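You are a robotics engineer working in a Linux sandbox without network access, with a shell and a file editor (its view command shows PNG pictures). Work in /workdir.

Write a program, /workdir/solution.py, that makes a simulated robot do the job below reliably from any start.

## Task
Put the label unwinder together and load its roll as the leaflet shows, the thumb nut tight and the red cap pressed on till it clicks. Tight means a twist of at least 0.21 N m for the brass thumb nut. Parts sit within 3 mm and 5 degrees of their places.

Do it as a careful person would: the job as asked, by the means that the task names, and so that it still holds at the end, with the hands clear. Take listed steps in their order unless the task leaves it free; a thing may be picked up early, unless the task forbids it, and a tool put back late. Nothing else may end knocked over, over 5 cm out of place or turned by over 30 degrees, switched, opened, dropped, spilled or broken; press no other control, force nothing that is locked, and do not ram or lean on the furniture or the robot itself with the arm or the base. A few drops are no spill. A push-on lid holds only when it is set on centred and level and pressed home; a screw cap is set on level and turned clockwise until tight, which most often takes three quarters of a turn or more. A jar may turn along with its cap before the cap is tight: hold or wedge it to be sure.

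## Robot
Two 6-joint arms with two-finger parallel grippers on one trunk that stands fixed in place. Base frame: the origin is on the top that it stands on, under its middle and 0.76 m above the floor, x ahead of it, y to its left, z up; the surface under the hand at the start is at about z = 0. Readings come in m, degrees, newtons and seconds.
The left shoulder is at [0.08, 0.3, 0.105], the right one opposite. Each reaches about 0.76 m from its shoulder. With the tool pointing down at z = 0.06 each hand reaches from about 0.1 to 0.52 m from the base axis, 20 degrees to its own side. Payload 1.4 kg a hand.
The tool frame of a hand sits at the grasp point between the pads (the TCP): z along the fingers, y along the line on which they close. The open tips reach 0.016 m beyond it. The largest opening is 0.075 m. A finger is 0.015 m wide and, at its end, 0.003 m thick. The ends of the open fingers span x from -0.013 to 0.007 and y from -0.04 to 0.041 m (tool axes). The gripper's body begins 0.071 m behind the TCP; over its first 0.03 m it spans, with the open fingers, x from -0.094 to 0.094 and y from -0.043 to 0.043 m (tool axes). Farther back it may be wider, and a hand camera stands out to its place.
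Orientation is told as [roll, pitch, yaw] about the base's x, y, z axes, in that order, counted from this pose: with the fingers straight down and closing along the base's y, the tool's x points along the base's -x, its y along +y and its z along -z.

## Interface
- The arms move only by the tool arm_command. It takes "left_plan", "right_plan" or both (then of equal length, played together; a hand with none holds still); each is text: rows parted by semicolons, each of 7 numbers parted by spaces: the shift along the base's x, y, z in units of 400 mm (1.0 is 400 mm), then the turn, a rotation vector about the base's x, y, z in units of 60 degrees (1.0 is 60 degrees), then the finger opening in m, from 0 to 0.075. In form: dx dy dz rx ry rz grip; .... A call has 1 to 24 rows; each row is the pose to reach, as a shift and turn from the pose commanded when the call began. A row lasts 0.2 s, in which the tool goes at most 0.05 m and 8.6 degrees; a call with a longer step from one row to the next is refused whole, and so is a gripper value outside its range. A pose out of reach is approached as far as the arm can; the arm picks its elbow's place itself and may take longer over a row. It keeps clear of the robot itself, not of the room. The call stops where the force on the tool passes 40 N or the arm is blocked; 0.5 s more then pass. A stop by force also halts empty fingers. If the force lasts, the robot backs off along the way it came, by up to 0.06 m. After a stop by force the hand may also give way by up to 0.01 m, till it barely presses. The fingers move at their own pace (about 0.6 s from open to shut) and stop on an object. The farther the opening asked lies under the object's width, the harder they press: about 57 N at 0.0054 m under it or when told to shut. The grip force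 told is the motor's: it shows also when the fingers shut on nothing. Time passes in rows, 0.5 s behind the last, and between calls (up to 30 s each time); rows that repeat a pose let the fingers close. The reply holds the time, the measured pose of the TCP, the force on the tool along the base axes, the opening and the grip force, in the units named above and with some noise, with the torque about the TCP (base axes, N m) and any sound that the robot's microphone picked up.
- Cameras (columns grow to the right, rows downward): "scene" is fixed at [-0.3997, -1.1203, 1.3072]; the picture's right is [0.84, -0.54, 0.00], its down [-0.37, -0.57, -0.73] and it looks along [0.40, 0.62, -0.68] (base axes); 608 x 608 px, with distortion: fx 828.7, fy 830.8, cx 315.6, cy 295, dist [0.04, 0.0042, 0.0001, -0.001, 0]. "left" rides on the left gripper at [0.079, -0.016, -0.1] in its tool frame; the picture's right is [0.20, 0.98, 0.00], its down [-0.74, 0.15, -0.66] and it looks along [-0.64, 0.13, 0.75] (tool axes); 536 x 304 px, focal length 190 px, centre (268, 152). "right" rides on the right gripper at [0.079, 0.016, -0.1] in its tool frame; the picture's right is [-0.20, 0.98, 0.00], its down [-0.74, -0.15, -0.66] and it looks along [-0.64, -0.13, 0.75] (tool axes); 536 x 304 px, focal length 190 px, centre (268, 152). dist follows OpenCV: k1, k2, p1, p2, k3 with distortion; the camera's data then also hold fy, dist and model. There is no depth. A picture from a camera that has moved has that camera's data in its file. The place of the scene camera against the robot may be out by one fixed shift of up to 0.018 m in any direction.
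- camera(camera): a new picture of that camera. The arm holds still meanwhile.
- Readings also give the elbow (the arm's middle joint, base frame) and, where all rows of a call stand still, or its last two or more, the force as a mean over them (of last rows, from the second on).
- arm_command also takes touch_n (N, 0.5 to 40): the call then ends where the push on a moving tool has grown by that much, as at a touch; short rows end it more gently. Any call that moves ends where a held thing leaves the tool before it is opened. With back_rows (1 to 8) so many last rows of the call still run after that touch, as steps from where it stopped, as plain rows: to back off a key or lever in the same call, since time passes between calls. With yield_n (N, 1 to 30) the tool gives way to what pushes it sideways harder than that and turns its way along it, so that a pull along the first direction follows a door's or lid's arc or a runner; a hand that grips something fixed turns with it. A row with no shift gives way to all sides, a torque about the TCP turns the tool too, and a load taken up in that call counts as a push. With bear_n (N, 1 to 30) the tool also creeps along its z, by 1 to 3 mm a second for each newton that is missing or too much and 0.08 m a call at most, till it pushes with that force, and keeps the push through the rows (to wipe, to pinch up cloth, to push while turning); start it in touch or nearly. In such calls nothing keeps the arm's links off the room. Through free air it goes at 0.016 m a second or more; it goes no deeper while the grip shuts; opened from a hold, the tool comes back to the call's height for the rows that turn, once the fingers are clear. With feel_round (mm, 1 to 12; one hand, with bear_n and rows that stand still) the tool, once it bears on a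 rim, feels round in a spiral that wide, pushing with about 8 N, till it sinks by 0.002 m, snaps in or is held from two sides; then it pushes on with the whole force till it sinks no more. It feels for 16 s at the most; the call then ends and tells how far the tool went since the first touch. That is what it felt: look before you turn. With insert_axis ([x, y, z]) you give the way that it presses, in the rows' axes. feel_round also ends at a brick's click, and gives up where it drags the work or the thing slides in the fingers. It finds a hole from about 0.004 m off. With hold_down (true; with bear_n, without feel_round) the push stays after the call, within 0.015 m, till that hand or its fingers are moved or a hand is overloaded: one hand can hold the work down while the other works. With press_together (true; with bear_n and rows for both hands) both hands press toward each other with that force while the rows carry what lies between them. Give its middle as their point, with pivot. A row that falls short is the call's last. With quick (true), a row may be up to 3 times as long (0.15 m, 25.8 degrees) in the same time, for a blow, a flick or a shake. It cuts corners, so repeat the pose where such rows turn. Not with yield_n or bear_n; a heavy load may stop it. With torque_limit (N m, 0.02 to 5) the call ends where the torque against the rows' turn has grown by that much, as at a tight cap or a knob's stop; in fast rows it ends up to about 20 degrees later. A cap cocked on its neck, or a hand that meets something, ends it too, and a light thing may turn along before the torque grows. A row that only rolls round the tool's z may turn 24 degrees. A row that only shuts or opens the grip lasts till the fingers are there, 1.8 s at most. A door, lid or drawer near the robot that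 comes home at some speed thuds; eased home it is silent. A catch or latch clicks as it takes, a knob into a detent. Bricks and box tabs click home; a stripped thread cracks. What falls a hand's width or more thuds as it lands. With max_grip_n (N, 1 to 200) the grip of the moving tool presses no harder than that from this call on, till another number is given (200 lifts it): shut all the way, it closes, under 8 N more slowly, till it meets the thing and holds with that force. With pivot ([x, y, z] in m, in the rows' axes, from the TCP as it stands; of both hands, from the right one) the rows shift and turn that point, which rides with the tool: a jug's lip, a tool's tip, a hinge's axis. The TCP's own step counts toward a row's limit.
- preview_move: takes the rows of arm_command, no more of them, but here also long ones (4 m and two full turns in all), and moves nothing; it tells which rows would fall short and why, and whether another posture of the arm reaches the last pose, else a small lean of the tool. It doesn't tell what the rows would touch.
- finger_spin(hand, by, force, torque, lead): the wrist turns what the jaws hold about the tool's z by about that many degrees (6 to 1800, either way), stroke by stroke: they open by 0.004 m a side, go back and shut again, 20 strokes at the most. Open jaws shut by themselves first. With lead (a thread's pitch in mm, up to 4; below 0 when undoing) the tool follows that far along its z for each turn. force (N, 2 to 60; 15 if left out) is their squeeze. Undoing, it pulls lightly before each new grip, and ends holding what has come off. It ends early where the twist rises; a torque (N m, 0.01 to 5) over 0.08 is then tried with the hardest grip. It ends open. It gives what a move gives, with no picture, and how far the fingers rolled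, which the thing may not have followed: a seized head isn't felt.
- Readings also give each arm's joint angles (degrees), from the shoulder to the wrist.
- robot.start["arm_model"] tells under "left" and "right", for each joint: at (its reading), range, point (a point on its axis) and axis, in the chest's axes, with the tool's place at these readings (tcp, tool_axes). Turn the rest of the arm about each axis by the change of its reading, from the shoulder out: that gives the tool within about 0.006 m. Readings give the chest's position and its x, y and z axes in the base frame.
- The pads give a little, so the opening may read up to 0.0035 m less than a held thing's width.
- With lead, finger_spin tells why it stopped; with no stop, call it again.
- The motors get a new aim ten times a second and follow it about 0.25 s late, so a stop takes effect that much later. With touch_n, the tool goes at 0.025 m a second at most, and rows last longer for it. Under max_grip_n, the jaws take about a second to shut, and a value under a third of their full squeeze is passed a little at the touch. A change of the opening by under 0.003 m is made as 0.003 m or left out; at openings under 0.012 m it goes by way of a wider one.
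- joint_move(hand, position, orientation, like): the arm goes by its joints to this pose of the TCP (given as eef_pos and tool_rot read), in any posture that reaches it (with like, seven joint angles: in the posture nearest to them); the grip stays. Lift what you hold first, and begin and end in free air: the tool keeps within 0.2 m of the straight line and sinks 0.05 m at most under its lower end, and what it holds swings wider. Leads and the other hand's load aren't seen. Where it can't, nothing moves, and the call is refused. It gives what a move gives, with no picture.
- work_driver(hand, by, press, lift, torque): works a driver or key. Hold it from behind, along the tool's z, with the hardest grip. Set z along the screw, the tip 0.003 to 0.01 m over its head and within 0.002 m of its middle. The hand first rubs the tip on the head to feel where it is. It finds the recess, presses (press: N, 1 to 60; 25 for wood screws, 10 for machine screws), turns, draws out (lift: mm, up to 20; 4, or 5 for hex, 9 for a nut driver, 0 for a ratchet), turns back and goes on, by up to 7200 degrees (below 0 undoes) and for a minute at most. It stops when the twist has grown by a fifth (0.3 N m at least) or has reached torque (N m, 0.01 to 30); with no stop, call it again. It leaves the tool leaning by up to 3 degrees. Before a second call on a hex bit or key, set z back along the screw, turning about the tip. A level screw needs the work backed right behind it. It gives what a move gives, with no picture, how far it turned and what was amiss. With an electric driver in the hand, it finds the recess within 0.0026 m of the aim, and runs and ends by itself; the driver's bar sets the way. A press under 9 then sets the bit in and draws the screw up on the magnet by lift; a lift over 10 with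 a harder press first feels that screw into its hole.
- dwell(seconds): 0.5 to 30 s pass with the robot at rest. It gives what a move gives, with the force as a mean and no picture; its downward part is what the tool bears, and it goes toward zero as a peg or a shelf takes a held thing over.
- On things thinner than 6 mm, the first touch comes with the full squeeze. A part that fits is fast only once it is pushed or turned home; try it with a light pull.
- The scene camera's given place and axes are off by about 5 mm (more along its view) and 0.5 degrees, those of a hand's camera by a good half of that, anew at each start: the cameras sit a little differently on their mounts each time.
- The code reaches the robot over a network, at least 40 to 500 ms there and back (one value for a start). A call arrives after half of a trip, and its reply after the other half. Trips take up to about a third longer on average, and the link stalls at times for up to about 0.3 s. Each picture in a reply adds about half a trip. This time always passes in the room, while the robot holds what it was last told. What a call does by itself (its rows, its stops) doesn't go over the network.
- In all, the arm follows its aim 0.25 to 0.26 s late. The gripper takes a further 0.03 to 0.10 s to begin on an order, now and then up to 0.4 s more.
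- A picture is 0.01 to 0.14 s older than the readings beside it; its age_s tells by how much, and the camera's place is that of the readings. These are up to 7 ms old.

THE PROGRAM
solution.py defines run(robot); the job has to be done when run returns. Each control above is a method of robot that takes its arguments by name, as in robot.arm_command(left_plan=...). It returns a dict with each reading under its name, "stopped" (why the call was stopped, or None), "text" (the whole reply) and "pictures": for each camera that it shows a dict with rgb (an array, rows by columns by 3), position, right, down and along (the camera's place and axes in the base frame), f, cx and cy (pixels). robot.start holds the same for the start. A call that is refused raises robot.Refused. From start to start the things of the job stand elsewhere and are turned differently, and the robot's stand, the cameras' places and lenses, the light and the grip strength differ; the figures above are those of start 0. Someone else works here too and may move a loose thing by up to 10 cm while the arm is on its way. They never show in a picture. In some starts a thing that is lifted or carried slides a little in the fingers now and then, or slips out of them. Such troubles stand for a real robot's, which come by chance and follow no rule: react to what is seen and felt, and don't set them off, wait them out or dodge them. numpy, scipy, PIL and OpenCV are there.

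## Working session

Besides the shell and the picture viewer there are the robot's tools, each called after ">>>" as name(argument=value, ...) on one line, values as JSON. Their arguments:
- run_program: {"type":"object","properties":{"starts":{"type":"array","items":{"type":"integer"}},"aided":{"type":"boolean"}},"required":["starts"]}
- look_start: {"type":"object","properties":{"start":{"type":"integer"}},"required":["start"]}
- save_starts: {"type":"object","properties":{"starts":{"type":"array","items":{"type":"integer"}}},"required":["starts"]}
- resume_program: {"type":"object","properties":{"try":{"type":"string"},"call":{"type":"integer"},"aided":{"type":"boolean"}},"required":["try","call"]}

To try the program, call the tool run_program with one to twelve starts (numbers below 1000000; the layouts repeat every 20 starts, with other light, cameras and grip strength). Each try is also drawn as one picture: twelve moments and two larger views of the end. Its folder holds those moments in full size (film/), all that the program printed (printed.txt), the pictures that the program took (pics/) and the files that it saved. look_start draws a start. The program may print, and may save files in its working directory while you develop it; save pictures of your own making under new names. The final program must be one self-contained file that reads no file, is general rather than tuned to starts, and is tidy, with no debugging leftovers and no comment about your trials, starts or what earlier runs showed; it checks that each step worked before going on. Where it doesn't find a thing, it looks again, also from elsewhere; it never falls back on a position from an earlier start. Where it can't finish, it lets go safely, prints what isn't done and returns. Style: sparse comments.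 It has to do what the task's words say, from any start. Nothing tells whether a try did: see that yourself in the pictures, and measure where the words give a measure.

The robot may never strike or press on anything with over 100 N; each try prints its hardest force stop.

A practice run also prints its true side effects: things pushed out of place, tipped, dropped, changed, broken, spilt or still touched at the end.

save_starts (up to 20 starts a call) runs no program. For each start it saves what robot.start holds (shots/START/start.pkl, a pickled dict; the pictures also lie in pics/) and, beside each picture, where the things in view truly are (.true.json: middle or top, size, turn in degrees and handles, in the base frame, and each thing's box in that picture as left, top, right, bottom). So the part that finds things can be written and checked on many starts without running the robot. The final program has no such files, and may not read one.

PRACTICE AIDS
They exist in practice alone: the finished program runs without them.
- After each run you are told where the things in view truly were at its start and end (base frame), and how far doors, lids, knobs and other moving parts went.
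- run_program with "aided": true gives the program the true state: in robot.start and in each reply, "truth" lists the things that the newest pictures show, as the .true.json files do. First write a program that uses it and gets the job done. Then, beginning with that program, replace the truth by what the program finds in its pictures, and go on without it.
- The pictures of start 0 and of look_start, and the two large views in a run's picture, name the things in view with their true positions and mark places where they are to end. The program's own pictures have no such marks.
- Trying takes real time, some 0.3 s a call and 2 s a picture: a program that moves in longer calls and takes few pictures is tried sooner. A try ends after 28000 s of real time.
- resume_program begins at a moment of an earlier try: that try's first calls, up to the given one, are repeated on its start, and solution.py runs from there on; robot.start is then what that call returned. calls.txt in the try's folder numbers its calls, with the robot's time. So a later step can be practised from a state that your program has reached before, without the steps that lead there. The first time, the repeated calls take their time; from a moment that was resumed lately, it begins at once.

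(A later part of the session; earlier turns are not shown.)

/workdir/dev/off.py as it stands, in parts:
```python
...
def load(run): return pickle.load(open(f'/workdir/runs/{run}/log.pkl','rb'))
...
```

```bash
cd /workdir/dev && cat c_find.py d_hand.py
```

```text
def ground_points(shot, height, step):
    """Where the sight lines of a grid of pixels meet a level plane."""
    camera = shot.camera(shot.hand.errors.belief.mean)
    columns, rows = np.meshgrid(np.arange(2, shot.rgb.shape[1] - 2, step), np.arange(2, shot.BODY_ROW, step))
    rays = np.c_[(np.c_[columns.ravel(), rows.ravel()] - shot.centre) / shot.focal, np.ones(columns.size)]
    rays = rays @ camera[:3, :3].T
    rays = rays[unit(rays)[:, 2] < -0.3]
    return camera[:3, 3] + rays * (height - camera[2, 3]) / rays[:, 2:]


def spun(points, angles):
    """The points turned about z by each of the angles."""
    cos, sin = np.cos(angles)[:, None], np.sin(angles)[:, None]
    x, y, z = points.T
    return np.stack([cos * x - sin * y, sin * x + cos * y, z + 0 * cos], axis=-1).astype(np.float32)


def peaks(scores, places, apart, count):
    chosen, scores = [], scores.copy()
    while len(chosen) < count and len(scores) and scores.max() > 0:
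        chosen.append(scores.argmax())
        scores[np.linalg.norm(places - places[chosen[-1]], axis=1) < apart] = 0
    return chosen


def open_view(shot):
    """A picture that is 1 where the room shows and 0 on the hand."""
    rows, columns = np.mgrid[0:shot.rgb.shape[0]:2, 0:shot.rgb.shape[1]:2] + 1.0
    rays = np.c_[(np.c_[columns.ravel(), rows.ravel()] - shot.centre) / shot.focal, np.ones(rows.size)]
    clear = shot.clear(rays * 0.3, shot.hand.errors.belief.mean).reshape(rows.shape)
    return cv2.resize(clear.astype(np.float32), shot.rgb.shape[1::-1], interpolation=cv2.INTER_NEAREST)


def plate_candidates(shot, count=4):
    """Poses at which a bright rectangle of the plate's size stands out from the top."""
    to_camera = inverse(shot.camera(shot.hand.errors.belief.mean)).astype(np.float32)
    grey, view = cv2.GaussianBlur(np.log(shot.rgb.mean(axis=2) + 10), (0, 0), 1.5), open_view(shot)
    places = ground_points(shot, PLATE_TOP, 5)
    places = places[np.linalg.norm(places - inverse(to_camera)[:3, 3], axis=1) < 0.6].astype(np.float32)
    rim = np.array([[x, y, 0] for x in np.linspace(-0.8, 0.8, 6) for y in (-1, 1)]
                   + [[x, y, 0] for x in (-1, 1) for y in np.linspace(-0.7, 0.7, 4)]) * np.r_[PLATE_HALF, 0]
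    outward = np.where(np.abs(rim) >= np.r_[PLATE_HALF, 1] - 1e-6, np.sign(rim), 0) * 9 * MM
    yaws, scores = np.arange(0, 180, 6) * DEG, []
    for inner, outer in zip(spun(rim - outward, yaws), spun(rim + outward, yaws)):
        inner, outer = (shot.pixels(apply(to_camera, places[:, None] + ring)) for ring in (inner, outer))
        seen = shot.sample(inner, view) * shot.sample(outer, view)
        step = np.clip((shot.sample(inner, grey) - shot.sample(outer, grey)) / 0.6, -1, 1)
        scores.append((np.where(seen > 0.5, step - 0.3, 0)).mean(axis=1))
    scores = np.array(scores)
    return [frame(places[i] * [1, 1, 0], rot(UP * yaws[scores[:, i].argmax()]))
            for i in peaks(scores.max(axis=0), places, 0.04, count)]


def edge_tensor(shot):
    """Per pixel, how clearly an edge runs there, as the cosine and sine of twice its normal's angle."""
    smooth = cv2.GaussianBlur(np.log(shot.rgb + 25), (0, 0), 0.9)
    across, down = (cv2.Sobel(smooth, cv2.CV_32F, *order) / 8 for order in ((1, 0), (0, 1)))
    xx, yy, xy = (cv2.GaussianBlur(product.mean(axis=2), (0, 0), 0.6)
                  for product in (across * across, down * down, across * down))
    return np.dstack([xx - yy, 2 * xy]) / (xx + yy + 0.025 ** 2)[..., None]


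def face_ring(part):
    inner = part.solids[1][1] if len(part.solids) > 1 else part.bore * 1.15
    radius = (part.radius + inner) / 2
    return np.array([radius * heading(angle) + part.solids[0][3] * UP for angle in np.arange(8) * np.pi / 4])


def part_candidates(shot, part, floor, count=3):
    """Places at which the part's outline and colour show, as (score, position), best first."""
    camera = shot.camera(shot.hand.errors.belief.mean)
    to_camera, eye = inverse(camera).astype(np.float32), camera[:3, 3]
    places = (ground_points(shot, floor + part.height, 1.5) - part.height * UP).astype(np.float32)
    places, view, scores = places[np.linalg.norm(places - eye, axis=1) < 0.55], open_view(shot), []
    if not len(places):
        return []
    standard_eye = np.array([0.16, 0, 0.2])
    points, tangents = part.outline(standard_eye).arrays()[:2]
    seen = ~np.any([behind_cylinder(points, standard_eye, axis, radius - 0.3 * MM, low, high - 0.2 * MM)
                    for axis, radius, low, high in part.solids], axis=0)
    chosen = np.flatnonzero(seen)[np.linspace(0, seen.sum() - 1, 40).astype(int)]
    points, tangents, tensor = points[chosen], tangents[chosen], edge_tensor(shot)
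    for batch in np.array_split(places, len(places) // 8000 + 1):
        ring = shot.pixels(apply(to_camera, batch[:, None] + face_ring(part).astype(np.float32)))
        shows = shot.sample(ring, view) > 0.5
        colour = (shot.sample(ring) * shows[..., None]).sum(axis=1) / np.maximum(shows.sum(axis=1), 1)[:, None]
        likely = part.looks_right(colour) & (shows.sum(axis=1) >= 4)
        score = np.zeros(len(batch))
        if likely.any():
            batch, colour = batch[likely], colour[likely]
            facing = np.arctan2(eye[1] - batch[:, 1], eye[0] - batch[:, 0])
            pixels, ahead = (shot.pixels(apply(to_camera, batch[:, None] + spun(p, facing)))
                             for p in (points, points + tangents * MM))
            u, v = np.moveaxis(unit(ahead - pixels), -1, 0)
            edges = shot.sample(pixels, tensor)
            match = (edges[..., 0] * (v * v - u * u) - edges[..., 1] * 2 * u * v) * shot.sample(pixels, view)
            score[likely] = match.mean(axis=1)
            if part.bore:
                middle = shot.sample(shot.pixels(apply(to_camera, batch[:, None] + part.height * UP)))[:, 0]
                darkness = np.clip(2 * (1 - (middle.mean(axis=1) + 5) / (colour.mean(axis=1) + 5)), 0, 1)
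                score[likely] *= 0.6 + 0.4 * darkness
        scores.append(score)
    scores = np.concatenate(scores)
    return [(scores[i], places[i].astype(float)) for i in peaks(scores, places, part.radius, count)]


def posts_show(shot, pose):
    """How clearly the spindle and the post's foot stand out from a plate at this pose."""
    x = shot.hand.errors.belief.mean
    view, total = inverse(shot.camera(x)) @ pose, 0.0
    for axis, radius, heights in [(SPINDLE[:2], 4 * MM, (0.02, 0.05)), (POST[:2], 8 * MM, (0.016, 0.024))]:
        side = unit(np.cross(inverse(view)[:3, 3] - np.r_[axis, 0], UP)) * (radius + 4 * MM)
        points = apply(view, [[np.r_[axis, z] + k * side for k in (-1, 0, 1)] for z in np.linspace(*heights, 6)])
        grey = np.log(shot.sample(shot.pixels(points)).mean(axis=2) + 10)
        seen = shot.clear(points.reshape(-1, 3), x).reshape(-1, 3).all(axis=1)
        total += np.mean(np.clip(np.abs(grey[:, ::2] - grey[:, 1:2]).min(axis=1), 0, 0.3) * seen)
    return total


def busyness(shot, spots, radius):
    """How many edges show on the top round each of the spots; 1 where it cannot be seen."""
    disc = np.array([[x, y, 0] for x in np.linspace(-1, 1, 31) for y in np.linspace(-1, 1, 31) if np.hypot(x, y) <= 1])
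    pixels = shot.pixels(apply(inverse(shot.camera(shot.hand.errors.belief.mean)), spots[:, None] + disc * radius))
    edges = np.linalg.norm(shot.sample(pixels, edge_tensor(shot)), axis=-1) > 0.6
    shows = shot.sample(pixels, open_view(shot)) > 0.5
    return np.where(shows.mean(axis=1) > 0.6, (edges & shows).sum(axis=1) / (shows.sum(axis=1) + 1), 1.0)


def between(start, end, share):
    turn = rotvec(end[:3, :3] @ start[:3, :3].T)
    return frame(start[:3, 3] + share * (end[:3, 3] - start[:3, 3]), rot(share * turn) @ start[:3, :3])


def gap(start, end):
    """The distance and the angle between two poses."""
    return np.linalg.norm(end[:3, 3] - start[:3, 3]), np.linalg.norm(rotvec(end[:3, :3] @ start[:3, :3].T))


def level_gap(first, second):
    return np.linalg.norm((first - second)[..., :2], axis=-1)


def raised(pose, height):
    return frame(UP * height) @ pose


class Hand:
    """One arm. Poses given to it are true poses; it works out the readings that go with them."""

    OPEN = 0.075
    TRAVEL_HEIGHT = 0.175

    def __init__(self, robot, belief, side):
        self.robot, self.belief, self.side = robot, belief, side
        self.chain, self.errors = Chain(robot.start, side), ArmErrors(belief, side)
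        self.grip, self.held, self.sounds = self.OPEN, None, ""
        self.rest = self.aloft(0.18, -50 * DEG if side == "right" else 0.0)
        self.note(robot.start)

    def reading(self, name):
        return np.array(self.reply[f"{self.side}_{name}"], float)

    def note(self, reply):
        """Takes in a reply. Returns why the call was stopped, or None."""
        self.reply = reply
        self.angles, self.opening = self.reading("joint angles")[JOINTS] * DEG, float(self.reading("opening"))
        axes = Rotation.from_euler("xyz", self.reading("tool_rot"), degrees=True).as_matrix() @ tool_axes(0)
        self.posture = Posture(self.chain, self.angles, frame(self.reading("eef_pos"), axes))
        self.errors.moved_to(self.angles)
        self.sounds += f" {reply.get('heard') or ''}"
        if self.held and self.opening < self.held.width - 6 * MM:
            part, self.held = self.held, None
            part.put(frame(part.position() * [1, 1, 0]), 0.0)
            part.lost = True
            raise Setback(f"the {part.name} slipped out of the fingers")
        return reply.get("stopped")

    def shoot(self):
        shot = Shot(self.robot.camera(camera=self.side)["pictures"][self.side], self)
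        self.posture = shot.posture
        return shot

    def pose(self, x=None):
        return self.errors.tool(self.posture, self.belief.mean if x is None else x)

    def reading_for(self, goal):
        read = goal @ inverse(self.pose()) @ self.posture.read
        distance, angle = gap(self.posture.read, read)
        if distance > 0.01 or angle > 2 * DEG:
            for _ in range(2):
                posture = Posture(self.chain, self.chain.solve(read, 0.0)[0], read)
                read = goal @ inverse(self.errors.tool(posture, self.belief.mean)) @ read
        return read

    def reaches(self, goal, margin=4 * DEG):
        return self.chain.solve(self.reading_for(goal), margin)[1]

    def command(self, reads, **options):
        now = self.posture.read
        rows = [np.r_[(read[:3, 3] - now[:3, 3]) / 0.4, rotvec(read[:3, :3] @ now[:3, :3].T) / (60 * DEG), self.grip]
                for read in reads]
        plan = "; ".join(" ".join(f"{value:.5f}" for value in row) for row in rows)
        return self.note(self.robot.arm_command(**{f"{self.side}_plan": plan}, **options))

    def follow(self, goals, step=0.035, **options):
        """Goes through the poses in straight lines. Returns why it was stopped, or None."""
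        corners, stopped = [self.reading_for(goal) for goal in goals], None
        while corners and not stopped:
            rows, last = [], self.posture.read
            while corners and len(rows) < 24:
                distance, angle = gap(last, corners[0])
                count = max(1, int(np.ceil(max(distance / step, angle / (8 * DEG)))))
                new = [between(last, corners[0], (i + 1) / count) for i in range(count)]
                if len(rows) + count <= 24:
                    last = corners.pop(0)
                rows = (rows + new)[:24]
            stopped = self.command(rows, **options)
        return stopped

    def go(self, goal, tolerance=2 * MM, **options):
        for _ in range(3):
            if self.follow([goal], **options):
                raise Setback(f"the {self.side} arm was stopped")
            distance, angle = gap(self.pose(), goal)
            if distance < tolerance and angle < 0.7 * DEG:
                break

    def rise(self, height, step=0.02):
        return self.follow([raised(self.pose(), height)], step)

    def sink(self, depth):
        """Goes straight down. The soft arm falls behind where it meets something; then it returns False."""
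        start, asked = self.pose()[2, 3], 0.0
        while start - self.pose()[2, 3] < depth - 0.7 * MM:
            sunk = start - self.pose()[2, 3]
            step = np.clip(depth - sunk, 1.5 * MM, 10 * MM)
            if asked - sunk > 6 * MM or self.rise(-step, 4 * MM):
                return False
            asked += step
        return True

    def press(self, force, rows, **options):
        down = (self.posture.read @ inverse(self.pose()))[:3, :3] @ -UP
        self.command([self.posture.read] * rows, bear_n=force, insert_axis=[float(v) for v in down], **options)

    def set_grip(self, opening, **options):
        self.grip = float(np.clip(opening, 0, self.OPEN))
        self.command([self.posture.read] * 4, **options)

    def twist(self):
        """The mean torque against a clockwise turn of the tool."""
        self.note(self.robot.dwell(seconds=1.0))
        return -self.reading("wrist_torque") @ self.posture.read[:3, 2]

    def polar_pose(self, radius, bearing, height, lean, swivel=0.0):
        return frame(self.chain.root + radius * heading(bearing) + height * UP, tool_axes(bearing + swivel, lean))

    def aloft(self, radius, bearing):
        radius = np.clip(radius, 0.17, 0.46)
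        return self.polar_pose(radius, bearing, self.TRAVEL_HEIGHT, np.interp(radius, [0.2, 0.46], [9, 26]) * DEG)

    def vantage(self, radius, bearing, least_lean=0.0, swivel=0.0):
        """A pose to look down from, clear of all that stands on the top."""
        radius, height = np.clip(radius, 0.12, 0.36), self.TRAVEL_HEIGHT if self.held else 0.145
        poses = (self.polar_pose(radius, bearing, height, least_lean + more * DEG, swivel) for more in range(0, 30, 4))
        return next(filter(self.reaches, poses), self.aloft(radius, bearing))

    def route(self, goal):
        """Up, in towards the shoulder, round and out again."""
        start, high = self.pose(), 0.16 if self.held else 0.135
        (radius, bearing), (end_radius, end_bearing) = (self.chain.polar(pose[:3, 3]) for pose in (start, goal))
        if min(start[2, 3], goal[2, 3]) > high and gap(start, goal)[0] < 0.12:
            return [goal]
        path = [self.aloft(radius, bearing)] if start[2, 3] < 0.16 else []
        turn = end_bearing - bearing
        if abs(turn) > 20 * DEG:
            inner = min(max(radius, end_radius), 0.27)
            path += [self.aloft(inner, b) for b in np.linspace(bearing, end_bearing, int(abs(turn) / 0.4) + 2)]
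        if goal[2, 3] < high:
            path.append(self.aloft(end_radius, end_bearing))
        return path + [goal]

    def travel(self, goal):
        stopped = self.follow(self.route(goal))
        if stopped:
            raise Setback(f"the {self.side} arm was stopped on its way: {stopped}")
        distance, angle = gap(self.pose(), goal)
        if distance > 5 * MM or angle > 1.5 * DEG:
            self.follow([goal])
```

```bash
cd /workdir/dev && cat e_job.py z_dev.py
```

```text
GREY = [(-0.3, 0.3), (-0.35, 0.4)]
BLUE = [(-1.5, -0.05), (0.25, 1.5)]
ORANGE = [(0.25, 1.5), (-2, -0.15)]
BRASS = [(0, 0.55), (-2, -0.25)]
RED = [(0.45, 3), (-0.4, 0.4)]

# Heights of a part's underside: at the rim it has to get over, where it is let go, and where it belongs.
Seat = namedtuple("Seat", "peg rim release rest")


class Scene:
    """What is known about the things, kept up to date from the hand cameras."""

    def __init__(self, belief):
        self.belief = belief
        self.base = Base(belief, "base")
        self.collar = Part(belief, "brake collar", [(16.7, 0, 12)], 4.1, GREY,
                           Seat(SPINDLE, 0.107, 0.022, PLATE_TOP))
        self.blue = Part(belief, "blue hub flange", [(48, 0, 3), (12.1, 3, 24), (10.1, 24, 26)], 4.1, BLUE,
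                         Seat(SPINDLE, 0.107, 0.028, 0.026), gripped=1, grip_bottom=3)
        self.roll = Part(belief, "label roll", [(29.1, 0, 42)], 12.6, GREY,
                         Seat(SPINDLE, 0.052, 0.031, 0.029))
        self.orange = Part(belief, "orange top flange", [(48, 0, 3), (15.7, 3, 16.5)], 4.1, ORANGE,
                           Seat(SPINDLE, 0.107, 0.073, 0.071), gripped=1, grip_bottom=3)
        self.nut = Part(belief, "thumb nut", [(14.1, 5, 16)], 3.9, BRASS,
                        Seat(SPINDLE, 0.107, 0.097, 0.088), grip_bottom=0.5)
        self.roller = Part(belief, "guide roller", [(10.9, 0, 50)], 3, GREY,
                           Seat(POST, 0.087, 0.028, FOOT_TOP))
        self.cap = Part(belief, "red cap", [(8.9, 0, 13), (6.1, 13, 16)], 0, RED,
                        Seat(POST, 0.087, 0.082, 0.078))
        self.parts = [self.collar, self.blue, self.roll, self.orange, self.nut, self.roller, self.cap]
        self.flanges = [self.blue, self.orange]
        self.small_parts = [self.roll, self.roller, self.collar, self.nut, self.cap]

    def known(self):
        return [thing for thing in [self.base] + self.parts
                if not thing.lost and not (thing.parent is self.base and self.base.lost)]

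    def missing_beside(self, thing):
        """The lost parts that are kept in one tray with the thing."""
        return [part for tray in (self.flanges, self.small_parts) if thing in tray for part in tray
                if part.lost or part is thing]

    def fit(self, shot, thing, reach, guess=None):
        return Fit(self.belief, shot, thing, self.known(), reach, guess)

    def blur(self, shot, thing):
        """How far the thing may lie from where it is expected in the picture, in pixels."""
        x, index = self.belief.mean, np.r_[shot.hand.errors.index, thing.variables()]
        probes = np.vstack([thing.outline(UP).arrays()[0][::15], np.zeros(3)])
        expected = shot.pixels(apply(shot.view(thing, x), probes))
        inside = (np.abs(expected - shot.centre) < shot.centre).all(axis=1)
        values, vectors = np.linalg.eigh(self.belief.cov[np.ix_(index, index)])
        spread = np.zeros(len(probes))
        for value, vector in zip(values, vectors.T):
            nudged = x.copy()
            nudged[index] += vector * np.sqrt(max(value, 0)) / 10
            spread += np.sum((shot.pixels(apply(shot.view(thing, nudged), probes)) - expected) ** 2, axis=1) * 100
        return np.sqrt(np.median(spread[inside])) if inside.any() else 0.0

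    def in_view(self, shot, thing, share, distance):
        x = self.belief.mean
        return (np.linalg.norm(shot.view(thing, x)[:3, 3]) < distance
                and Trace(shot, thing, self.known(), x, 1.5).share > share)

    def coloured_right(self, shot, part, x):
        points = apply(shot.view(part, x), face_ring(part))
        seen = shot.clear(points, x)
        return seen.sum() < 2 or part.looks_right(np.median(shot.sample(shot.pixels(points[None, seen]))[0], axis=0))

    def track(self, shot, thing):
        """Fits a thing where it is expected."""
        reach = np.clip(2.5 * self.blur(shot, thing), 2.5, 14)
        fit = self.fit(shot, thing, reach)
        good = fit.support > 0.85 if thing is self.base else fit.support > 0.6 and self.coloured_right(shot, thing, fit.x)
        good = good and fit.surprise < 5
        debug('track', shot, thing, fit, good, reach)
        if good:
            fit.accept()
            eye = shot.camera(fit.x)[:3, 3]
            if thing.only_seen_from is not None and np.linalg.norm(eye - thing.only_seen_from) > 0.025:
                thing.only_seen_from = None
        elif fit.support < 0.35 and fit.share > 0.6:
            thing.lost = True
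        return good

    def track_held(self, shot, part):
        """Fits a held part, which may have slid or turned between the pads."""
        best = steady = self.fit(shot, part, max(2.5, 2.5 * self.blur(shot, part)))
        if steady.support < 0.8:
            saved = self.belief.cov.copy()
            self.belief.loosen(part.index, np.array([3 * MM, 0.2 * MM, 4 * MM, 0.3 * DEG, 5 * DEG, 0]))
            for slide, turn in [(slide, turn) for slide in (0, -5 * MM) for turn in (0, 9 * DEG, -9 * DEG)]:
                guess = self.belief.mean.copy()
                guess[part.index] += [-turn * part.height / 2, 0, slide, 0, turn, 0]
                fit = self.fit(shot, part, 5, guess)
                if fit.support > max(best.support, steady.support + 0.1):
                    best = fit
            self.belief.cov = saved
        debug('track', shot, part, best, best.support > 0.5, 0 if best is steady else 99)
        if best.support > 0.5:
            best.accept()
        return best.support > 0.5

    def height_on_peg(self, shot, part):
        """Fits a part on its peg at whichever height it shows best. Returns that height, or None."""
        def fit_at(height):
            self.mount(part, height)
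            return self.fit(shot, part, 2)

        def support_at(height):
            self.mount(part, height)
            return Trace(shot, part, self.known(), self.belief.mean, 1.5).support(self.belief.mean)

        heights = np.arange(part.seat.rest + 0.5 * MM, part.seat.peg[2] + 2 * MM, MM)
        likely = peaks(np.array([support_at(height) for height in heights]), heights[:, None], 1.5 * MM, 3)
        fit = fit_at(max(heights[[0] + likely], key=lambda height: fit_at(height).support))
        good = fit.support > 0.55 and self.coloured_right(shot, part, fit.x)
        debug('peg', shot, part, fit, good, 2)
        if good:
            return part.local(fit.x)[2, 3]
        return None

    def mount(self, part, height):
        part.put(frame(np.r_[part.seat.peg[:2], height]), np.array([0.5, 0.5, 0.8]) * MM, parent=self.base)

    def adopt(self, shot, thing, options, enough):
        """Takes the first of some (pose, shift, spin, reach) for a lost thing that the picture bears out."""
        saved = self.belief.mean.copy(), self.belief.cov.copy(), dict(vars(thing))
        for pose, shift, spin, reach in options:
            thing.put(pose, shift, 0.0, spin)
            fit = self.fit(shot, thing, reach)
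            debug('adopt', shot, thing, fit, enough(fit), reach)
            if enough(fit) and fit.surprise < 5:
                fit.accept()
                thing.only_seen_from = shot.camera(fit.x)[:3, 3]
                return True
        self.belief.mean, self.belief.cov = saved[:2]
        vars(thing).update(saved[2])
        return False

    def detect_base(self, shot):
        base, wide = self.base, ([0.04, 0.04, 0], 10 * DEG)
        options = [(pose, *wide, 12) for pose in plate_candidates(shot)]
        if not self.adopt(shot, base, options, lambda fit: fit.support > 0.92 and fit.share > 0.6):
            return False
        poses, scores = [base.pose() @ frame(axes=rot(UP * turn)) for turn in (0, np.pi)], []
        for pose in poses:
            base.put(pose, 0.0)
            x, mounted = self.belief.mean, [part for part in self.parts if part.parent is base]
            scores.append(posts_show(shot, pose)
                          + sum(Trace(shot, part, self.known(), x, 1.5).support(x) for part in mounted))
        debug('posts', scores)
        base.lost = True
        return abs(scores[1] - scores[0]) > 0.12 and self.adopt(
            shot, base, [(poses[np.argmax(scores)], *wide, 2)], lambda fit: fit.support > 0.85)

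    def detect_part(self, shot, part):
        eye, options = shot.camera(self.belief.mean)[:3, 3], []
        others = [other for other in self.known() if other is not part and other.parent is not shot.hand]
        for score, place in part_candidates(shot, part, TRAY_FLOOR):
            taken = False
            for other in others:
                face, local_eye = apply(inverse(other.pose()), [place + part.height * UP, eye])
                taken |= any(behind_cylinder(face[None], local_eye, *solid)[0] for solid in other.solids)
            debug('cand', part.name, score, place, taken)
            if score > 0.42 and not taken:
                options.append((frame(place), [0.04, 0.04, 2.5 * MM], 0.0, 3))
        return self.adopt(shot, part, options, lambda fit: fit.support > 0.68)

    def update(self, shot, wanted=()):
        """Tracks all that the picture shows and searches it for the wanted things. Returns those seen."""
        base = self.base
        seen = [thing for thing in self.known() if thing.parent is None
                and self.in_view(shot, thing, *((0.2, 0.42) if thing is base else (0.4, 0.38)))
                and self.track(shot, thing)]
        return seen + [thing for thing in wanted if thing not in seen
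                       and (self.detect_base(shot) if thing is base else self.detect_part(shot, thing))]


import pickle, time
np.set_printoptions(suppress=True, linewidth=200)
TRUE = {'base': 'unwinder base', 'label roll': 'blank label roll', 'thumb nut': 'brass thumb nut', 'red cap': 'red post cap'}
DEV = {'T': {}, 'n': 0, 'draw': True, 'log': [], 'k': 0}


class Logged:
    def __init__(s, robot):
        s.r = robot; s.start = robot.start; s.Refused = robot.Refused; DEV['log'].append(('start', {}, robot.start)); s.note(robot.start)
    def note(s, o):
        for t in o.get('truth') or []: DEV['T'][t['name']] = t
    def __getattr__(s, name):
        if name.startswith('__') or name == 'r': raise AttributeError(name)
        def call(**k):
            o = getattr(s.r, name)(**k); DEV['n'] += 1; s.note(o)
            DEV['log'].append((name, k, o if name != 'camera' else {**o, 'pictures': {c: {a: b for a, b in p.items() if a != 'rgb'} for c, p in o['pictures'].items()}}))
            opts = {a: (np.round(b, 3).tolist() if not isinstance(b, (str, bool)) else b) for a, b in k.items() if not a.endswith('_plan')}
            if name != 'camera' and (o['stopped'] or opts or o.get('heard')):
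                h = k.get('hand') or ('left' if 'left_plan' in k else 'right')
                extra = [l for l in o['text'].split('\n') if l.strip() and not l.startswith(('left_', 'right_', 't:', 'chest', 'left joints', 'right joints', 'stopped in'))]
                print('#%d' % DEV['n'], name, opts, 't', o['t'], 'F', o[h + '_ft_force'], 'M', o[h + '_wrist_torque'], 'op', o[h + '_opening'], o[h + '_finger_force'], 'STOP', o['stopped'], extra)
            return o
        return call
    def __getstate__(s): return {}


def mm(v): return (np.asarray(v) * 1e3).round(1)


def debug(kind, *a):
    n = '#%d' % DEV['n']
    if kind in ('track', 'adopt', 'peg'):
        shot, thing, fit, good, reach = a; P = thing.pose(fit.x); t = DEV['T'].get(TRUE.get(thing.name, thing.name))
        print(n, kind, thing.name, 'OK' if good else 'FAIL', 'sup %.2f sh %.2f su %.1f re %.1f' % (fit.support, fit.share, fit.surprise, reach), mm(P[:3, 3]), 'true', t and t['centre'], t and t.get('tilt', ''), *(['inhand', mm(thing.local(fit.x)[:3, 3]), (fit.x[thing.index[3:5]] / DEG).round(1)] if isinstance(thing.parent, Hand) else []))
        if DEV['draw'] and (not good or thing.parent is not None):
            k = 3; im = cv2.resize((255 * (shot.rgb[:, :, ::-1] / 255) ** .7).astype(np.uint8), None, fx=k, fy=k, interpolation=cv2.INTER_CUBIC)
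            for th, tr in [(thing, fit.trace)]:
                for p, e, st in zip(shot.pixels(apply(shot.view(th, fit.x), tr.points)), tr.misses(fit.x), tr.strength):
                    cv2.circle(im, tuple(int(v) for v in np.round((p * k - .5) * 16)), 12, (0, 255, 0) if abs(e) < .9 and st > 2 else (0, 0, 255), -1, cv2.LINE_AA, 4)
            cv2.imwrite('fit_%03d_%s.jpg' % (DEV['n'], thing.name.split()[-1]), im)
    elif kind == 'grasp':
        hand, part, goal = a; print(n, 'grasp miss (tool)', mm((inverse(goal) @ hand.pose())[:3, 3]), (rotvec((inverse(goal) @ hand.pose())[:3, :3]) / DEG).round(1), 'F', hand.reading('ft_force'))
    elif kind == 'held':
        hand, part = a; x = hand.belief.mean; print(n, 'held', part.name, mm(part.local(x)[:3, 3]), 'dx', mm(x[part.index[:3]]), (x[part.index[3:]] / DEG).round(1), 'op', hand.opening, hand.reading('finger_force'), 'F', hand.reading('ft_force'))
    elif kind in ('aim', 'low'):
        hand, part, top = a; P = part.pose(); print(n, kind, part.name, mm(P[:3, 3] - top), 'tilt', (P[:2, 2] / DEG).round(1), 'F', hand.reading('ft_force'), 'op', hand.opening)
    else:
        print(n, kind, *[v.round(3) if isinstance(v, np.ndarray) else round(v, 2) if isinstance(v, float) else v for v in a])


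def flatten(o, memo=None):
    memo = {} if memo is None else memo
    if isinstance(o, Logged): return ('@robot',)
    if type(o).__name__ in OWN:
        if id(o) in memo: return ('@ref', id(o))
        memo[id(o)] = 1
        return ('@obj', id(o), type(o).__name__, {k: flatten(v, memo) for k, v in o.__dict__.items()})
    if type(o) in (list, set, tuple): return ('@seq', type(o).__name__, [flatten(v, memo) for v in o])
    if isinstance(o, dict): return ('@dict', [(flatten(k, memo), flatten(v, memo)) for k, v in o.items()])
    return ('@val', tuple(o) if isinstance(o, Seat) else o)


def unflatten(f, robot, memo):
    if f[0] == '@robot': return robot
    if f[0] == '@ref': return memo[f[1]]
    if f[0] == '@obj':
        o = memo[f[1]] = object.__new__(globals()[f[2]])
        for k, v in f[3].items(): o.__dict__[k] = unflatten(v, robot, memo)
        return o
    if f[0] == '@seq': return {'list': list, 'set': set, 'tuple': tuple}[f[1]](unflatten(v, robot, memo) for v in f[2])
    if f[0] == '@dict': return {unflatten(k, robot, memo): unflatten(v, robot, memo) for k, v in f[1]}
    return f[1]


OWN = {'Job', 'Hand', 'Scene', 'Belief', 'Chain', 'ArmErrors', 'Posture', 'Part', 'Base', 'Thing'}


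def checkpoint(job, name):
    print('CHECKPOINT', name, DEV['n']); pickle.dump((DEV['n'], flatten(job)), open('state_%s.pkl' % name, 'wb'))


def restore(robot, path):
    DEV['n'], f = pickle.load(open(path, 'rb')); job = unflatten(f, robot, {})
    for old, new in zip(job.scene.parts, Scene(Belief()).parts):
        old.__dict__.update({k: v for k, v in new.__dict__.items() if k not in ('belief', 'index', 'parent', 'anchor', 'lost', 'only_seen_from', 'home')})
    return job


def run(robot):
    try: experiment(Logged(robot))
    finally: pickle.dump(DEV['log'], open('log.pkl', 'wb')); print('cpu', time.process_time())
```

```bash
cd /workdir/dev && cat f_run.py
```

```text
GRIP_POINT = np.array([-1, 0, 8]) * MM
BODY = np.array([[x, y, -71] for x in np.linspace(-94, 94, 20) for y in np.linspace(-60, 60, 13)]) * MM
FINGER_SKIN = np.array([a + share * (b - a) for a in FINGER for b in FINGER for share in (0, 0.25, 0.5)])
LEANS = np.arange(0, 26, 5) * DEG
CARRY_GRIP_N = 30
TIGHT_NM = 0.32


def clearance(pose, opening, things):
    """The least distance of the hand at this pose from the things."""
    finger = FINGER_SKIN + [0, opening / 2, 0]
    points, least = apply(pose, np.vstack([BODY, finger, finger * [1, -1, 1]])), np.inf
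    for thing in things:
        local = apply(inverse(thing.pose()), points)
        for axis, radius, _, high in thing.solids:
            sideways = np.linalg.norm(local[:, :2] - axis, axis=1) - radius
            least = min(least, np.maximum(sideways, local[:, 2] - high).min())
    return least


def grasp_pose(part, position, yaw, lean):
    """The tool's pose when it holds the part upright with its underside at the position."""
    lowest = part.grip_bottom + 2.5 * MM + 8 * MM * np.cos(lean) + 6 * MM * np.sin(lean)
    axes = tool_axes(yaw, lean)
    return frame(position + max(lowest, part.height - 12 * MM) * UP - axes @ GRIP_POINT, axes)


def wide(part):
    return min(part.width + 0.022, Hand.OPEN)


class Job:
    def __init__(self, robot):
        self.robot, self.belief = robot, Belief()
        self.right, self.left = (Hand(robot, self.belief, side) for side in ("right", "left"))
        self.scene = Scene(self.belief)
        self.studied, self.done = [], []
        self.attempt = 0

    def other(self, hand):
        return self.left if hand is self.right else self.right

    def park(self, hand):
        if gap(hand.pose(), hand.rest)[0] > 0.03:
            hand.travel(hand.rest)

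    def travel(self, hand, goal):
        self.park(self.other(hand))
        hand.travel(goal)

    def look(self, hand, *wanted):
        return self.scene.update(hand.shoot(), wanted)

    # Finding things

    def viewpoints(self, hand, position):
        radius, bearing = hand.chain.polar(position)
        for back, aside, swivel in [(0.09, 0, 0), (0.06, 0.04, -25), (0.06, -0.04, 25), (0.14, 0, 0)]:
            pose = hand.vantage(radius - back, bearing + aside / radius, swivel=swivel * DEG)
            if gap(pose, hand.pose())[0] > 0.03:
                yield pose

    def search_poses(self, hand, thing):
        """Round the thing's last place, then where it is usually kept, then all over."""
        if thing.anchor is not None:
            yield from self.viewpoints(hand, thing.position())
        bearings = (-60, -35, -10, 15, 45, 70) if hand is self.right else (0, -25, -50, -75)
        usual = -20 if thing is not self.scene.base else 45 if hand is self.right else -60
        for radius, lean in [(0.17, 6), (0.12, -4), (0.28, 8)]:
            for bearing in sorted(bearings, key=lambda bearing: abs(bearing - usual)):
                yield hand.vantage(radius, bearing * DEG, lean * DEG)

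    def sight(self, hand, thing):
        """Sees the thing where it was seen before from another place, searching for it if need be."""
        poses = self.search_poses(hand, thing)
        if not hand.held:
            hand.grip = Hand.OPEN
        for _ in range(30):
            pose = next(poses if thing.lost else self.viewpoints(hand, thing.position()), None)
            if pose is None:
                break
            self.travel(hand, pose)
            if thing not in self.look(hand, *(self.scene.missing_beside(thing) or [thing])):
                thing.lost = True
            elif thing.confirmed():
                return True
        return False

    def locate(self, hand, thing):
        if not (self.sight(hand, thing) or self.sight(self.other(hand), thing)):
            raise Setback(f"the {thing.name} was not found")

    def study(self, hand, thing, height):
        """Looks at a thing from several sides, which calibrates the arm around it."""
        if (hand, thing) in self.studied:
            return
        for back, swivel, lean in [(0.01, 0, 12), (0, 50, 8), (0, -50, 8), (0.09, 0, 27), (0.03, 0, 5)]:
            radius, bearing = hand.chain.polar(thing.position())
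            poses = (hand.polar_pose(max(radius - back - closer, 0.13), bearing, height, lean * DEG, swivel * DEG)
                     for closer in np.arange(0, 0.3, 0.02))
            pose = next(filter(hand.reaches, poses), None)
            if pose is not None:
                self.travel(hand, pose)
                if thing not in self.look(hand):
                    self.locate(hand, thing)
        self.studied.append((hand, thing))

    def survey(self, tray):
        """Finds the base and the parts in a tray, all of which a hand has to keep clear of."""
        scene, hand = self.scene, self.left if tray is self.scene.flanges else self.right
        if not scene.base.confirmed():
            self.locate(self.right, scene.base)
        self.study(self.right, scene.base, 0.15)
        for part in tray:
            if part.home is None:
                if not part.confirmed():
                    self.locate(hand, part)
                part.home = part.position()
        if hand is self.left and not any(studier is hand for studier, _ in self.studied):
            self.study(hand, scene.blue, 0.11)

    # Planning

    def yaws(self, hand, part, position, lean, rises):
        """The yaws at which the hand can hold the part there and at these heights above, the roomiest first."""
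        bearing, rated = hand.chain.polar(position)[1], []
        others = [thing for thing in self.scene.known() if thing is not part and thing.parent is not hand]
        beside = [thing for thing in others if level_gap(thing.position(), position) > 5 * MM]
        for swivel in np.array([0, 20, -20, 40, -40, 60, -60, 80, -80]) * DEG:
            pose = grasp_pose(part, position, bearing + swivel, lean)
            room = clearance(pose, wide(part), beside)
            if room > 3 * MM:
                rated.append((abs(swivel) * 0.003 - min(room, 0.012), bearing + swivel, pose))
        for _, yaw, pose in sorted(rated, key=lambda option: option[0]):
            if all(hand.reaches(raised(pose, rise)) for rise in rises):
                yield yaw

    def pick_yaws(self, hand, part, lean):
        return self.yaws(hand, part, part.position(), lean, (0, 0.06))

    def seat_yaws(self, hand, part, lean):
        seat = part.seat
        rises = (0, seat.peg[2] + 0.015 - seat.release)
        return self.yaws(hand, part, self.scene.base.at(seat.peg, seat.release), lean, rises)

    def choose(self, yaws, purpose):
        """The best of the yaws, or a later one if that has been tried in vain."""
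        yaws = list(yaws)[:3]
        if not yaws:
            raise Setback(f"no hand pose {purpose}")
        return yaws[self.attempt // 2 % len(yaws)]

    @staticmethod
    def least_lean(*needs):
        return next((lean for lean in LEANS if all(next(need(lean), None) is not None for need in needs)), None)

    def hands_for(self, position):
        """The hands that can work there clear of the other one, the nearer first."""
        hands = [hand for hand in (self.right, self.left) if level_gap(self.other(hand).rest[:3, 3], position) > 0.19]
        return sorted(hands, key=lambda hand: hand.chain.polar(position)[0])

    def plan(self, part):
        """The hand and the lean with which the part can be both picked up and fitted, or None."""
        for hand in self.hands_for(part.position()):
            lean = self.least_lean(lambda lean: self.pick_yaws(hand, part, lean),
                                   lambda lean: self.seat_yaws(hand, part, lean))
            if lean is not None and (lean < 21 * DEG or hand is self.right):
                return hand, lean
        return None

    def free_spots(self, hand, part):
        """Places on the bare top between the arms, the plainest first."""
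        scene = self.scene
        spots = np.array([[x, y, 0] for x in np.arange(0.16, 0.33, 0.02) for y in np.arange(-0.12, 0.11, 0.02)])
        free = scene.base.distance(spots) > part.radius + 0.03
        for other in scene.parts:
            if other.home is not None:
                free &= level_gap(spots, other.home) > part.radius + 0.11
            if other is not part and other.parent is None and not other.lost:
                free &= level_gap(spots, other.position()) > part.radius + other.radius + 0.03
        spots = spots[free]
        if not len(spots):
            return spots
        self.travel(hand, next(self.viewpoints(hand, spots.mean(axis=0))))
        cost = busyness(hand.shoot(), spots, part.radius + 0.015) + 0.3 * level_gap(spots, spots.mean(axis=0))
        debug('spots', len(spots), spots[cost.argmin()], float(cost.min()))
        return spots[np.argsort(cost)]

    # Handling

    def grasp(self, hand, part, lean):
        yaw = self.choose(self.pick_yaws(hand, part, lean), f"to take the {part.name}")
        hand.grip = wide(part)
        self.travel(hand, raised(grasp_pose(part, part.position(), yaw, lean), 0.06))
        for rise in (0.025, 0.0):
            seen = self.look(hand)
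            if part.lost or (rise and part.parent is None and part not in seen):
                raise Setback(f"the {part.name} is not where it was")
            hand.go(raised(grasp_pose(part, part.position(), yaw, lean), rise), step=0.01)
        self.look(hand)
        debug('grasp', hand, part, grasp_pose(part, part.position(), yaw, lean))
        hand.set_grip(0, max_grip_n=CARRY_GRIP_N)
        if abs(hand.opening + 1 * MM - part.width) > 3 * MM:
            raise Setback(f"the fingers did not close on the {part.name}")
        local = inverse(hand.pose()) @ part.pose()
        upright = unit(local[:3, 2] * [1, 0, 1])
        axes = np.c_[np.cross([0, 1, 0], upright), [0, 1, 0], upright]
        part.put(frame(local[:3, 3] * [1, 0, 1], axes), np.array([1.5, 0.5, 1.5]) * MM, 0.6 * DEG, parent=hand)
        hand.held = part
        self.scene.track_held(hand.shoot(), part)
        debug('held', hand, part)

    def pick(self, hand, part, lean):
        self.grasp(hand, part, lean)
        if hand.rise(0.06, 0.012):
            raise Setback(f"the {part.name} could not be lifted")
        self.scene.track_held(hand.shoot(), part)
        debug('held', hand, part)

    def holding(self, hand, position, yaw):
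        """The tool's pose that has the held part upright at the position."""
        return frame(position, rot(UP * yaw)) @ inverse(hand.held.local(self.belief.mean))

    def lean_of(self, hand):
        upright = hand.held.local(self.belief.mean)[:3, 2]
        return np.arctan2(-upright[0], -upright[2])

    def let_go(self, hand):
        part, hand.held = hand.held, None
        hand.set_grip(wide(part))

    def back_off(self, hand):
        """Lets go of what is not carried and goes straight up, clear of spindle and post."""
        if not hand.held and hand.grip == 0:
            hand.set_grip(hand.opening + 0.02)
        missing = (0.165 if hand.held else 0.145) - hand.pose()[2, 3]
        if missing > 5 * MM:
            hand.rise(missing)

    def set_down(self, hand, spot):
        part = hand.held
        yaw = self.choose(self.yaws(hand, part, spot, self.lean_of(hand), (0, 0.06)), f"to set the {part.name} down")
        self.travel(hand, self.holding(hand, spot + 0.06 * UP, yaw))
        self.scene.track_held(hand.shoot(), part)
        hand.go(self.holding(hand, spot + 0.015 * UP, yaw))
        hand.sink(0.017)
        spot = part.position() * [1, 1, 0] + spot[2] * UP
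        self.let_go(hand)
        part.put(frame(spot), np.array([4, 4, 2]) * MM)
        self.back_off(hand)

    def relay(self, part):
        """Sets the part down where a hand that reaches its seat can take it."""
        hand = self.hands_for(part.position())[0]
        for spot in self.free_spots(hand, part):
            lean = self.least_lean(lambda lean: self.pick_yaws(hand, part, lean),
                                   lambda lean: self.yaws(hand, part, spot, lean, (0, 0.06)))
            if lean is not None:
                self.pick(hand, part, lean)
                self.set_down(hand, spot)
                return
        raise Setback(f"no hand can bring the {part.name} to its place")

    def fetch(self, part):
        scene = self.scene
        self.survey(scene.flanges if part in scene.flanges else scene.small_parts)
        for _ in range(3):
            self.locate(self.hands_for(part.position())[0], part)
            plan = self.plan(part)
            debug('plan', part.name, plan and (plan[0].side, round(plan[1] / DEG)))
            if plan:
                hand, lean = plan
                self.study(hand, scene.base, 0.15)
                return self.pick(hand, part, lean)
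            self.relay(part)
        raise Setback(f"no hand can bring the {part.name} to its place")

    # Fitting

    def aim(self, hand):
        """Brings the held part just over the rim that it has to pass."""
        scene, part = self.scene, hand.held
        base, seat = scene.base, part.seat
        if self.attempt or not base.confirmed():
            self.locate(hand, base)
        yaws = list(self.seat_yaws(hand, part, self.lean_of(hand)))
        if not yaws:
            self.put_aside(hand)
        yaw = self.choose(yaws, f"to fit the {part.name}")
        self.travel(hand, self.holding(hand, base.at(seat.peg, seat.peg[2] + 0.025), yaw))
        for count, height in enumerate([seat.peg[2] + 0.012, seat.rim + 0.007] + [seat.rim + 0.004] * 4):
            shot = hand.shoot()
            seen = scene.update(shot)
            if base.lost or (count == 0 and base not in seen):
                raise Setback("the base is not where it was")
            scene.track_held(shot, part)
            debug('aim', hand, part, base.at(seat.peg, seat.rim))
            if count > 1 and level_gap(part.position(), base.at(seat.peg, 0)) < 0.7 * MM:
                break
            hand.follow([self.holding(hand, base.at(seat.peg, height), yaw)], step=0.01)

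    def lower(self, hand):
        """Slides the held part down its peg, feeling for the way where it sticks."""
        part = hand.held
        base, seat = self.scene.base, part.seat
        for _ in range(3):
            if not hand.sink(part.position()[2] - seat.release):
                if part.position()[2] > seat.release + 3 * MM:
                    hand.press(5, 2, feel_round=4)
                hand.press(1, 12)
            self.scene.track_held(hand.shoot(), part)
            debug('low', hand, part, base.at(seat.peg, seat.release))
            if level_gap(part.position(), base.at(seat.peg, 0)) > 4.5 * MM:
                break
            if part.position()[2] < seat.release + 3 * MM:
                return
        raise Setback(f"the {part.name} did not go on")

    def press_cap(self, hand):
        hand.set_grip(0, max_grip_n=48)
        for force in (10, 16, 22, 27, 30):
            if not self.clicked():
                hand.press(force, 12)
        hand.press(1, 20)

    def clicked(self):
        return any(sound in hand.sounds for hand in (self.right, self.left) for sound in ("snap", "click"))

    def height_of(self, hand, part):
        """How high the part sits on its peg, as seen from here or from elsewhere."""
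        scene = self.scene
        poses = self.viewpoints(hand, scene.base.at(part.seat.peg, 0))
        while True:
            shot = hand.shoot()
            height = scene.height_on_peg(shot, part) if scene.base in scene.update(shot, [scene.base]) else None
            if height is not None:
                return height
            pose = next(poses, None)
            if pose is None:
                part.put(frame(scene.base.at(part.seat.peg, 0)), 0.0)
                part.lost = True
                raise Setback(f"the {part.name} does not show on its peg")
            self.back_off(hand)
            self.travel(hand, pose)

    def fit_held(self, hand):
        part = hand.held
        self.lower(hand)
        if part is self.scene.cap:
            self.press_cap(hand)
        height = part.position()[2]
        self.let_go(hand)
        self.scene.mount(part, height)
        self.back_off(hand)

    def nut_poses(self, hand):
        """The hand's pose on the nut as a function of its swivel, and how far it can swivel either way."""
        nut, base = self.scene.nut, self.scene.base
        bearing = hand.chain.polar(base.at(SPINDLE, 0))[1]
        for span in np.array([90, 70, 50, 30]) * DEG:
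            for lean in LEANS[:4]:
                def pose(swivel, rise=0.0):
                    return grasp_pose(nut, base.at(SPINDLE, nut.seat.rest + rise), bearing + swivel, lean)

                if all(hand.reaches(pose(swivel)) for swivel in (-span, 0, span)) and hand.reaches(pose(0, 0.02)):
                    debug('nut', span / DEG, lean / DEG)
                    return pose, span
        raise Setback("the thumb nut cannot be turned from here")

    def screw_down(self, hand):
        """Turns the nut on stroke by stroke, since the wrist's range is small."""
        nut, (pose, span) = self.scene.nut, self.nut_poses(hand)
        idle_twists = []

        def swing(end, rise=0.0, **options):
            start = rotvec(hand.pose()[:3, :3] @ pose(0)[:3, :3].T)[2]
            shares = np.linspace(0, 1, int(abs(end - start) / (7.6 * DEG)) + 2)[1:]
            return hand.follow([pose(start + share * (end - start), share * rise) for share in shares], **options)

        def take_hold(swivel, force):
            hand.set_grip(nut.width + 0.014)
            swing(swivel)
            self.look(hand)
            if self.scene.base.lost:
                raise Setback("the base is not where it was")
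            hand.go(pose(swivel), 1 * MM)
            hand.set_grip(0, max_grip_n=force)
            if abs(hand.opening + 1 * MM - nut.width) > 3 * MM:
                raise Setback("the fingers did not close on the thumb nut")

        hand.grip = wide(nut)
        self.travel(hand, pose(0, 0.04))
        if self.scene.base not in self.look(hand):
            raise Setback("the base is not where it was")
        hand.go(pose(0), step=0.01)
        for _ in range(int(8 * np.pi / span)):
            take_hold(span, 25)
            if not swing(-span, -1.5 * MM, torque_limit=0.15):
                idle_twists.append(hand.twist())
                continue
            take_hold(span / 2, 200)
            friction = np.clip(np.median(idle_twists or [0.08]), 0.04, 0.2)
            debug('idle', np.array(idle_twists))
            if self.tighten(hand, TIGHT_NM + friction):
                self.back_off(hand)
                return
        raise Setback("the thumb nut did not come tight")

    def tighten(self, hand, reading):
        for _ in range(20):
            hand.follow([about(self.scene.base.at(SPINDLE, 0), -2.5 * DEG * UP) @ hand.pose()])
            if hand.twist() > reading:
                return True
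        return False

    def install(self, part):
        """Takes the part from wherever it is now one go further to its place, and checks it there."""
        scene = self.scene
        if part.parent is None:
            self.fetch(part)
        if part.parent is scene.base:
            hand = self.right
            self.locate(hand, scene.base)
        else:
            hand = part.parent
            self.right.sounds = self.left.sounds = ""
            self.aim(hand)
            self.fit_held(hand)
        for _ in range(3):
            height = self.height_of(hand, part)
            debug('height', part.name, height * 1e3)
            seated = height < part.seat.rest + 2.5 * MM
            if seated and (self.tight if part is scene.nut else part is not scene.cap or self.clicked()):
                return
            if part is scene.nut and height < part.seat.release + 3 * MM:
                self.screw_down(hand)
                self.tight = True
            else:
                lean = self.least_lean(lambda lean: self.pick_yaws(hand, part, lean))
                self.grasp(hand, part, LEANS[1] if lean is None else lean)
                self.fit_held(hand)
        raise Setback(f"the {part.name} does not sit in its place")

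    tight = False

    def put_aside(self, hand):
        spots = self.free_spots(hand, hand.held)
        self.set_down(hand, spots[0] if len(spots) else hand.held.home)

    def attempt_to(self, action, *arguments):
        """Runs the action. After a setback it backs the hands off and returns False."""
        try:
            action(*arguments)
            return True
        except (Setback, self.robot.Refused) as trouble:
            print(f"Setback: {trouble}.")
        for hand in (self.right, self.left) * 2:
            with suppress(Setback, self.robot.Refused):
                self.back_off(hand)
        return False

    def run(self):
        for hand in (self.right, self.left):
            self.attempt_to(self.park, hand)
        to_do = list(self.scene.parts)
        while to_do and self.attempt < 6:
            if self.attempt_to(self.install, to_do[0]):
                checkpoint(self, to_do[0].name.split()[-2])
                to_do, self.attempt = to_do[1:], 0
            else:
                self.attempt += 1
        self.attempt = 0
        for hand in (self.right, self.left):
            if hand.held and not self.attempt_to(self.put_aside, hand) and hand.held:
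                self.attempt_to(self.set_down, hand, hand.held.home)
            self.attempt_to(self.park, hand)
        print("Not done: " + ", ".join(part.name for part in to_do) + "." if to_do else "The unwinder is assembled.")


def run(robot):
    Job(robot).run()
```

```bash
cd /workdir/dev && cat x8.py && python3 - <<'E'
import pickle,re
r,L=pickle.load(open('/workdir/runs/016_start12/prev.pkl','rb'))
print(r)
for z,lean,sw,t in L[:3]: print(z,lean,sw,t[:500])
E
ls /workdir /workdir/shots | head -60
```

```text
def experiment(robot):
    job = Job(robot); R = job.right; out = []
    R.travel(R.polar_pose(.24, 0, .15, 5 * DEG)); now = R.posture.read
    radii = np.arange(.22, .06, -.007)[:23]
    for z in (.025, .05, .08, .12, .15):
        for lean in (0, 12, 25):
            line = []
            for sw in (0, 30, -30, 60, -60, 85):
                reads = [R.polar_pose(r, 0, z, lean * DEG, sw * DEG) for r in radii]
                rows = [np.r_[(q[:3, 3] - now[:3, 3]) / 0.4, rotvec(q[:3, :3] @ now[:3, :3].T) / (60 * DEG), .05] for q in reads]
                o = robot.r.preview_move(right_plan="; ".join(" ".join(f"{v:.5f}" for v in row) for row in rows))
                out.append((z, lean, sw, o['text']))
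    pickle.dump((radii, out), open('prev.pkl', 'wb')); print(out[0][3]); print(out[-1][3])
[0.22  0.213 0.206 0.199 0.192 0.185 0.178 0.171 0.164 0.157 0.15  0.143
 0.136 0.129 0.122 0.115 0.108 0.101 0.094 0.087 0.08  0.073 0.066]
0.025 0 0 right hand would fall short: row 10, 11, 12, 13, 14, 15, 16, 17, 18, 19, 20, 21, 22, 23 (row 10: the arm would meet the robot's body; short by 0.005 m and 0.0 degrees; no clear posture reaches the last pose from here)
0.025 0 30 right hand would fall short: row 11, 12, 13, 14, 15, 16, 17, 18, 19, 20, 21, 22, 23 (row 11: the arm would meet the robot's body; short by 0.007 m and 0.0 degrees; no clear posture reaches the last pose from here)
0.025 0 -30 right hand would fall short: row 21, 22, 23 (row 21: the arm would meet the robot's body; short by 0.008 m and 0.0 degrees; no clear posture reaches the last pose from here; it does with the tool turned by [-8.0, 29.0, 0.0] degrees about the base axes)
/workdir:
dev
pics
runs
shots
solution.py
start0

/workdir/shots:
0
1
10
11
12
13
14
15
16
17
18
19
2
3
4
5
6
7
8
9
```

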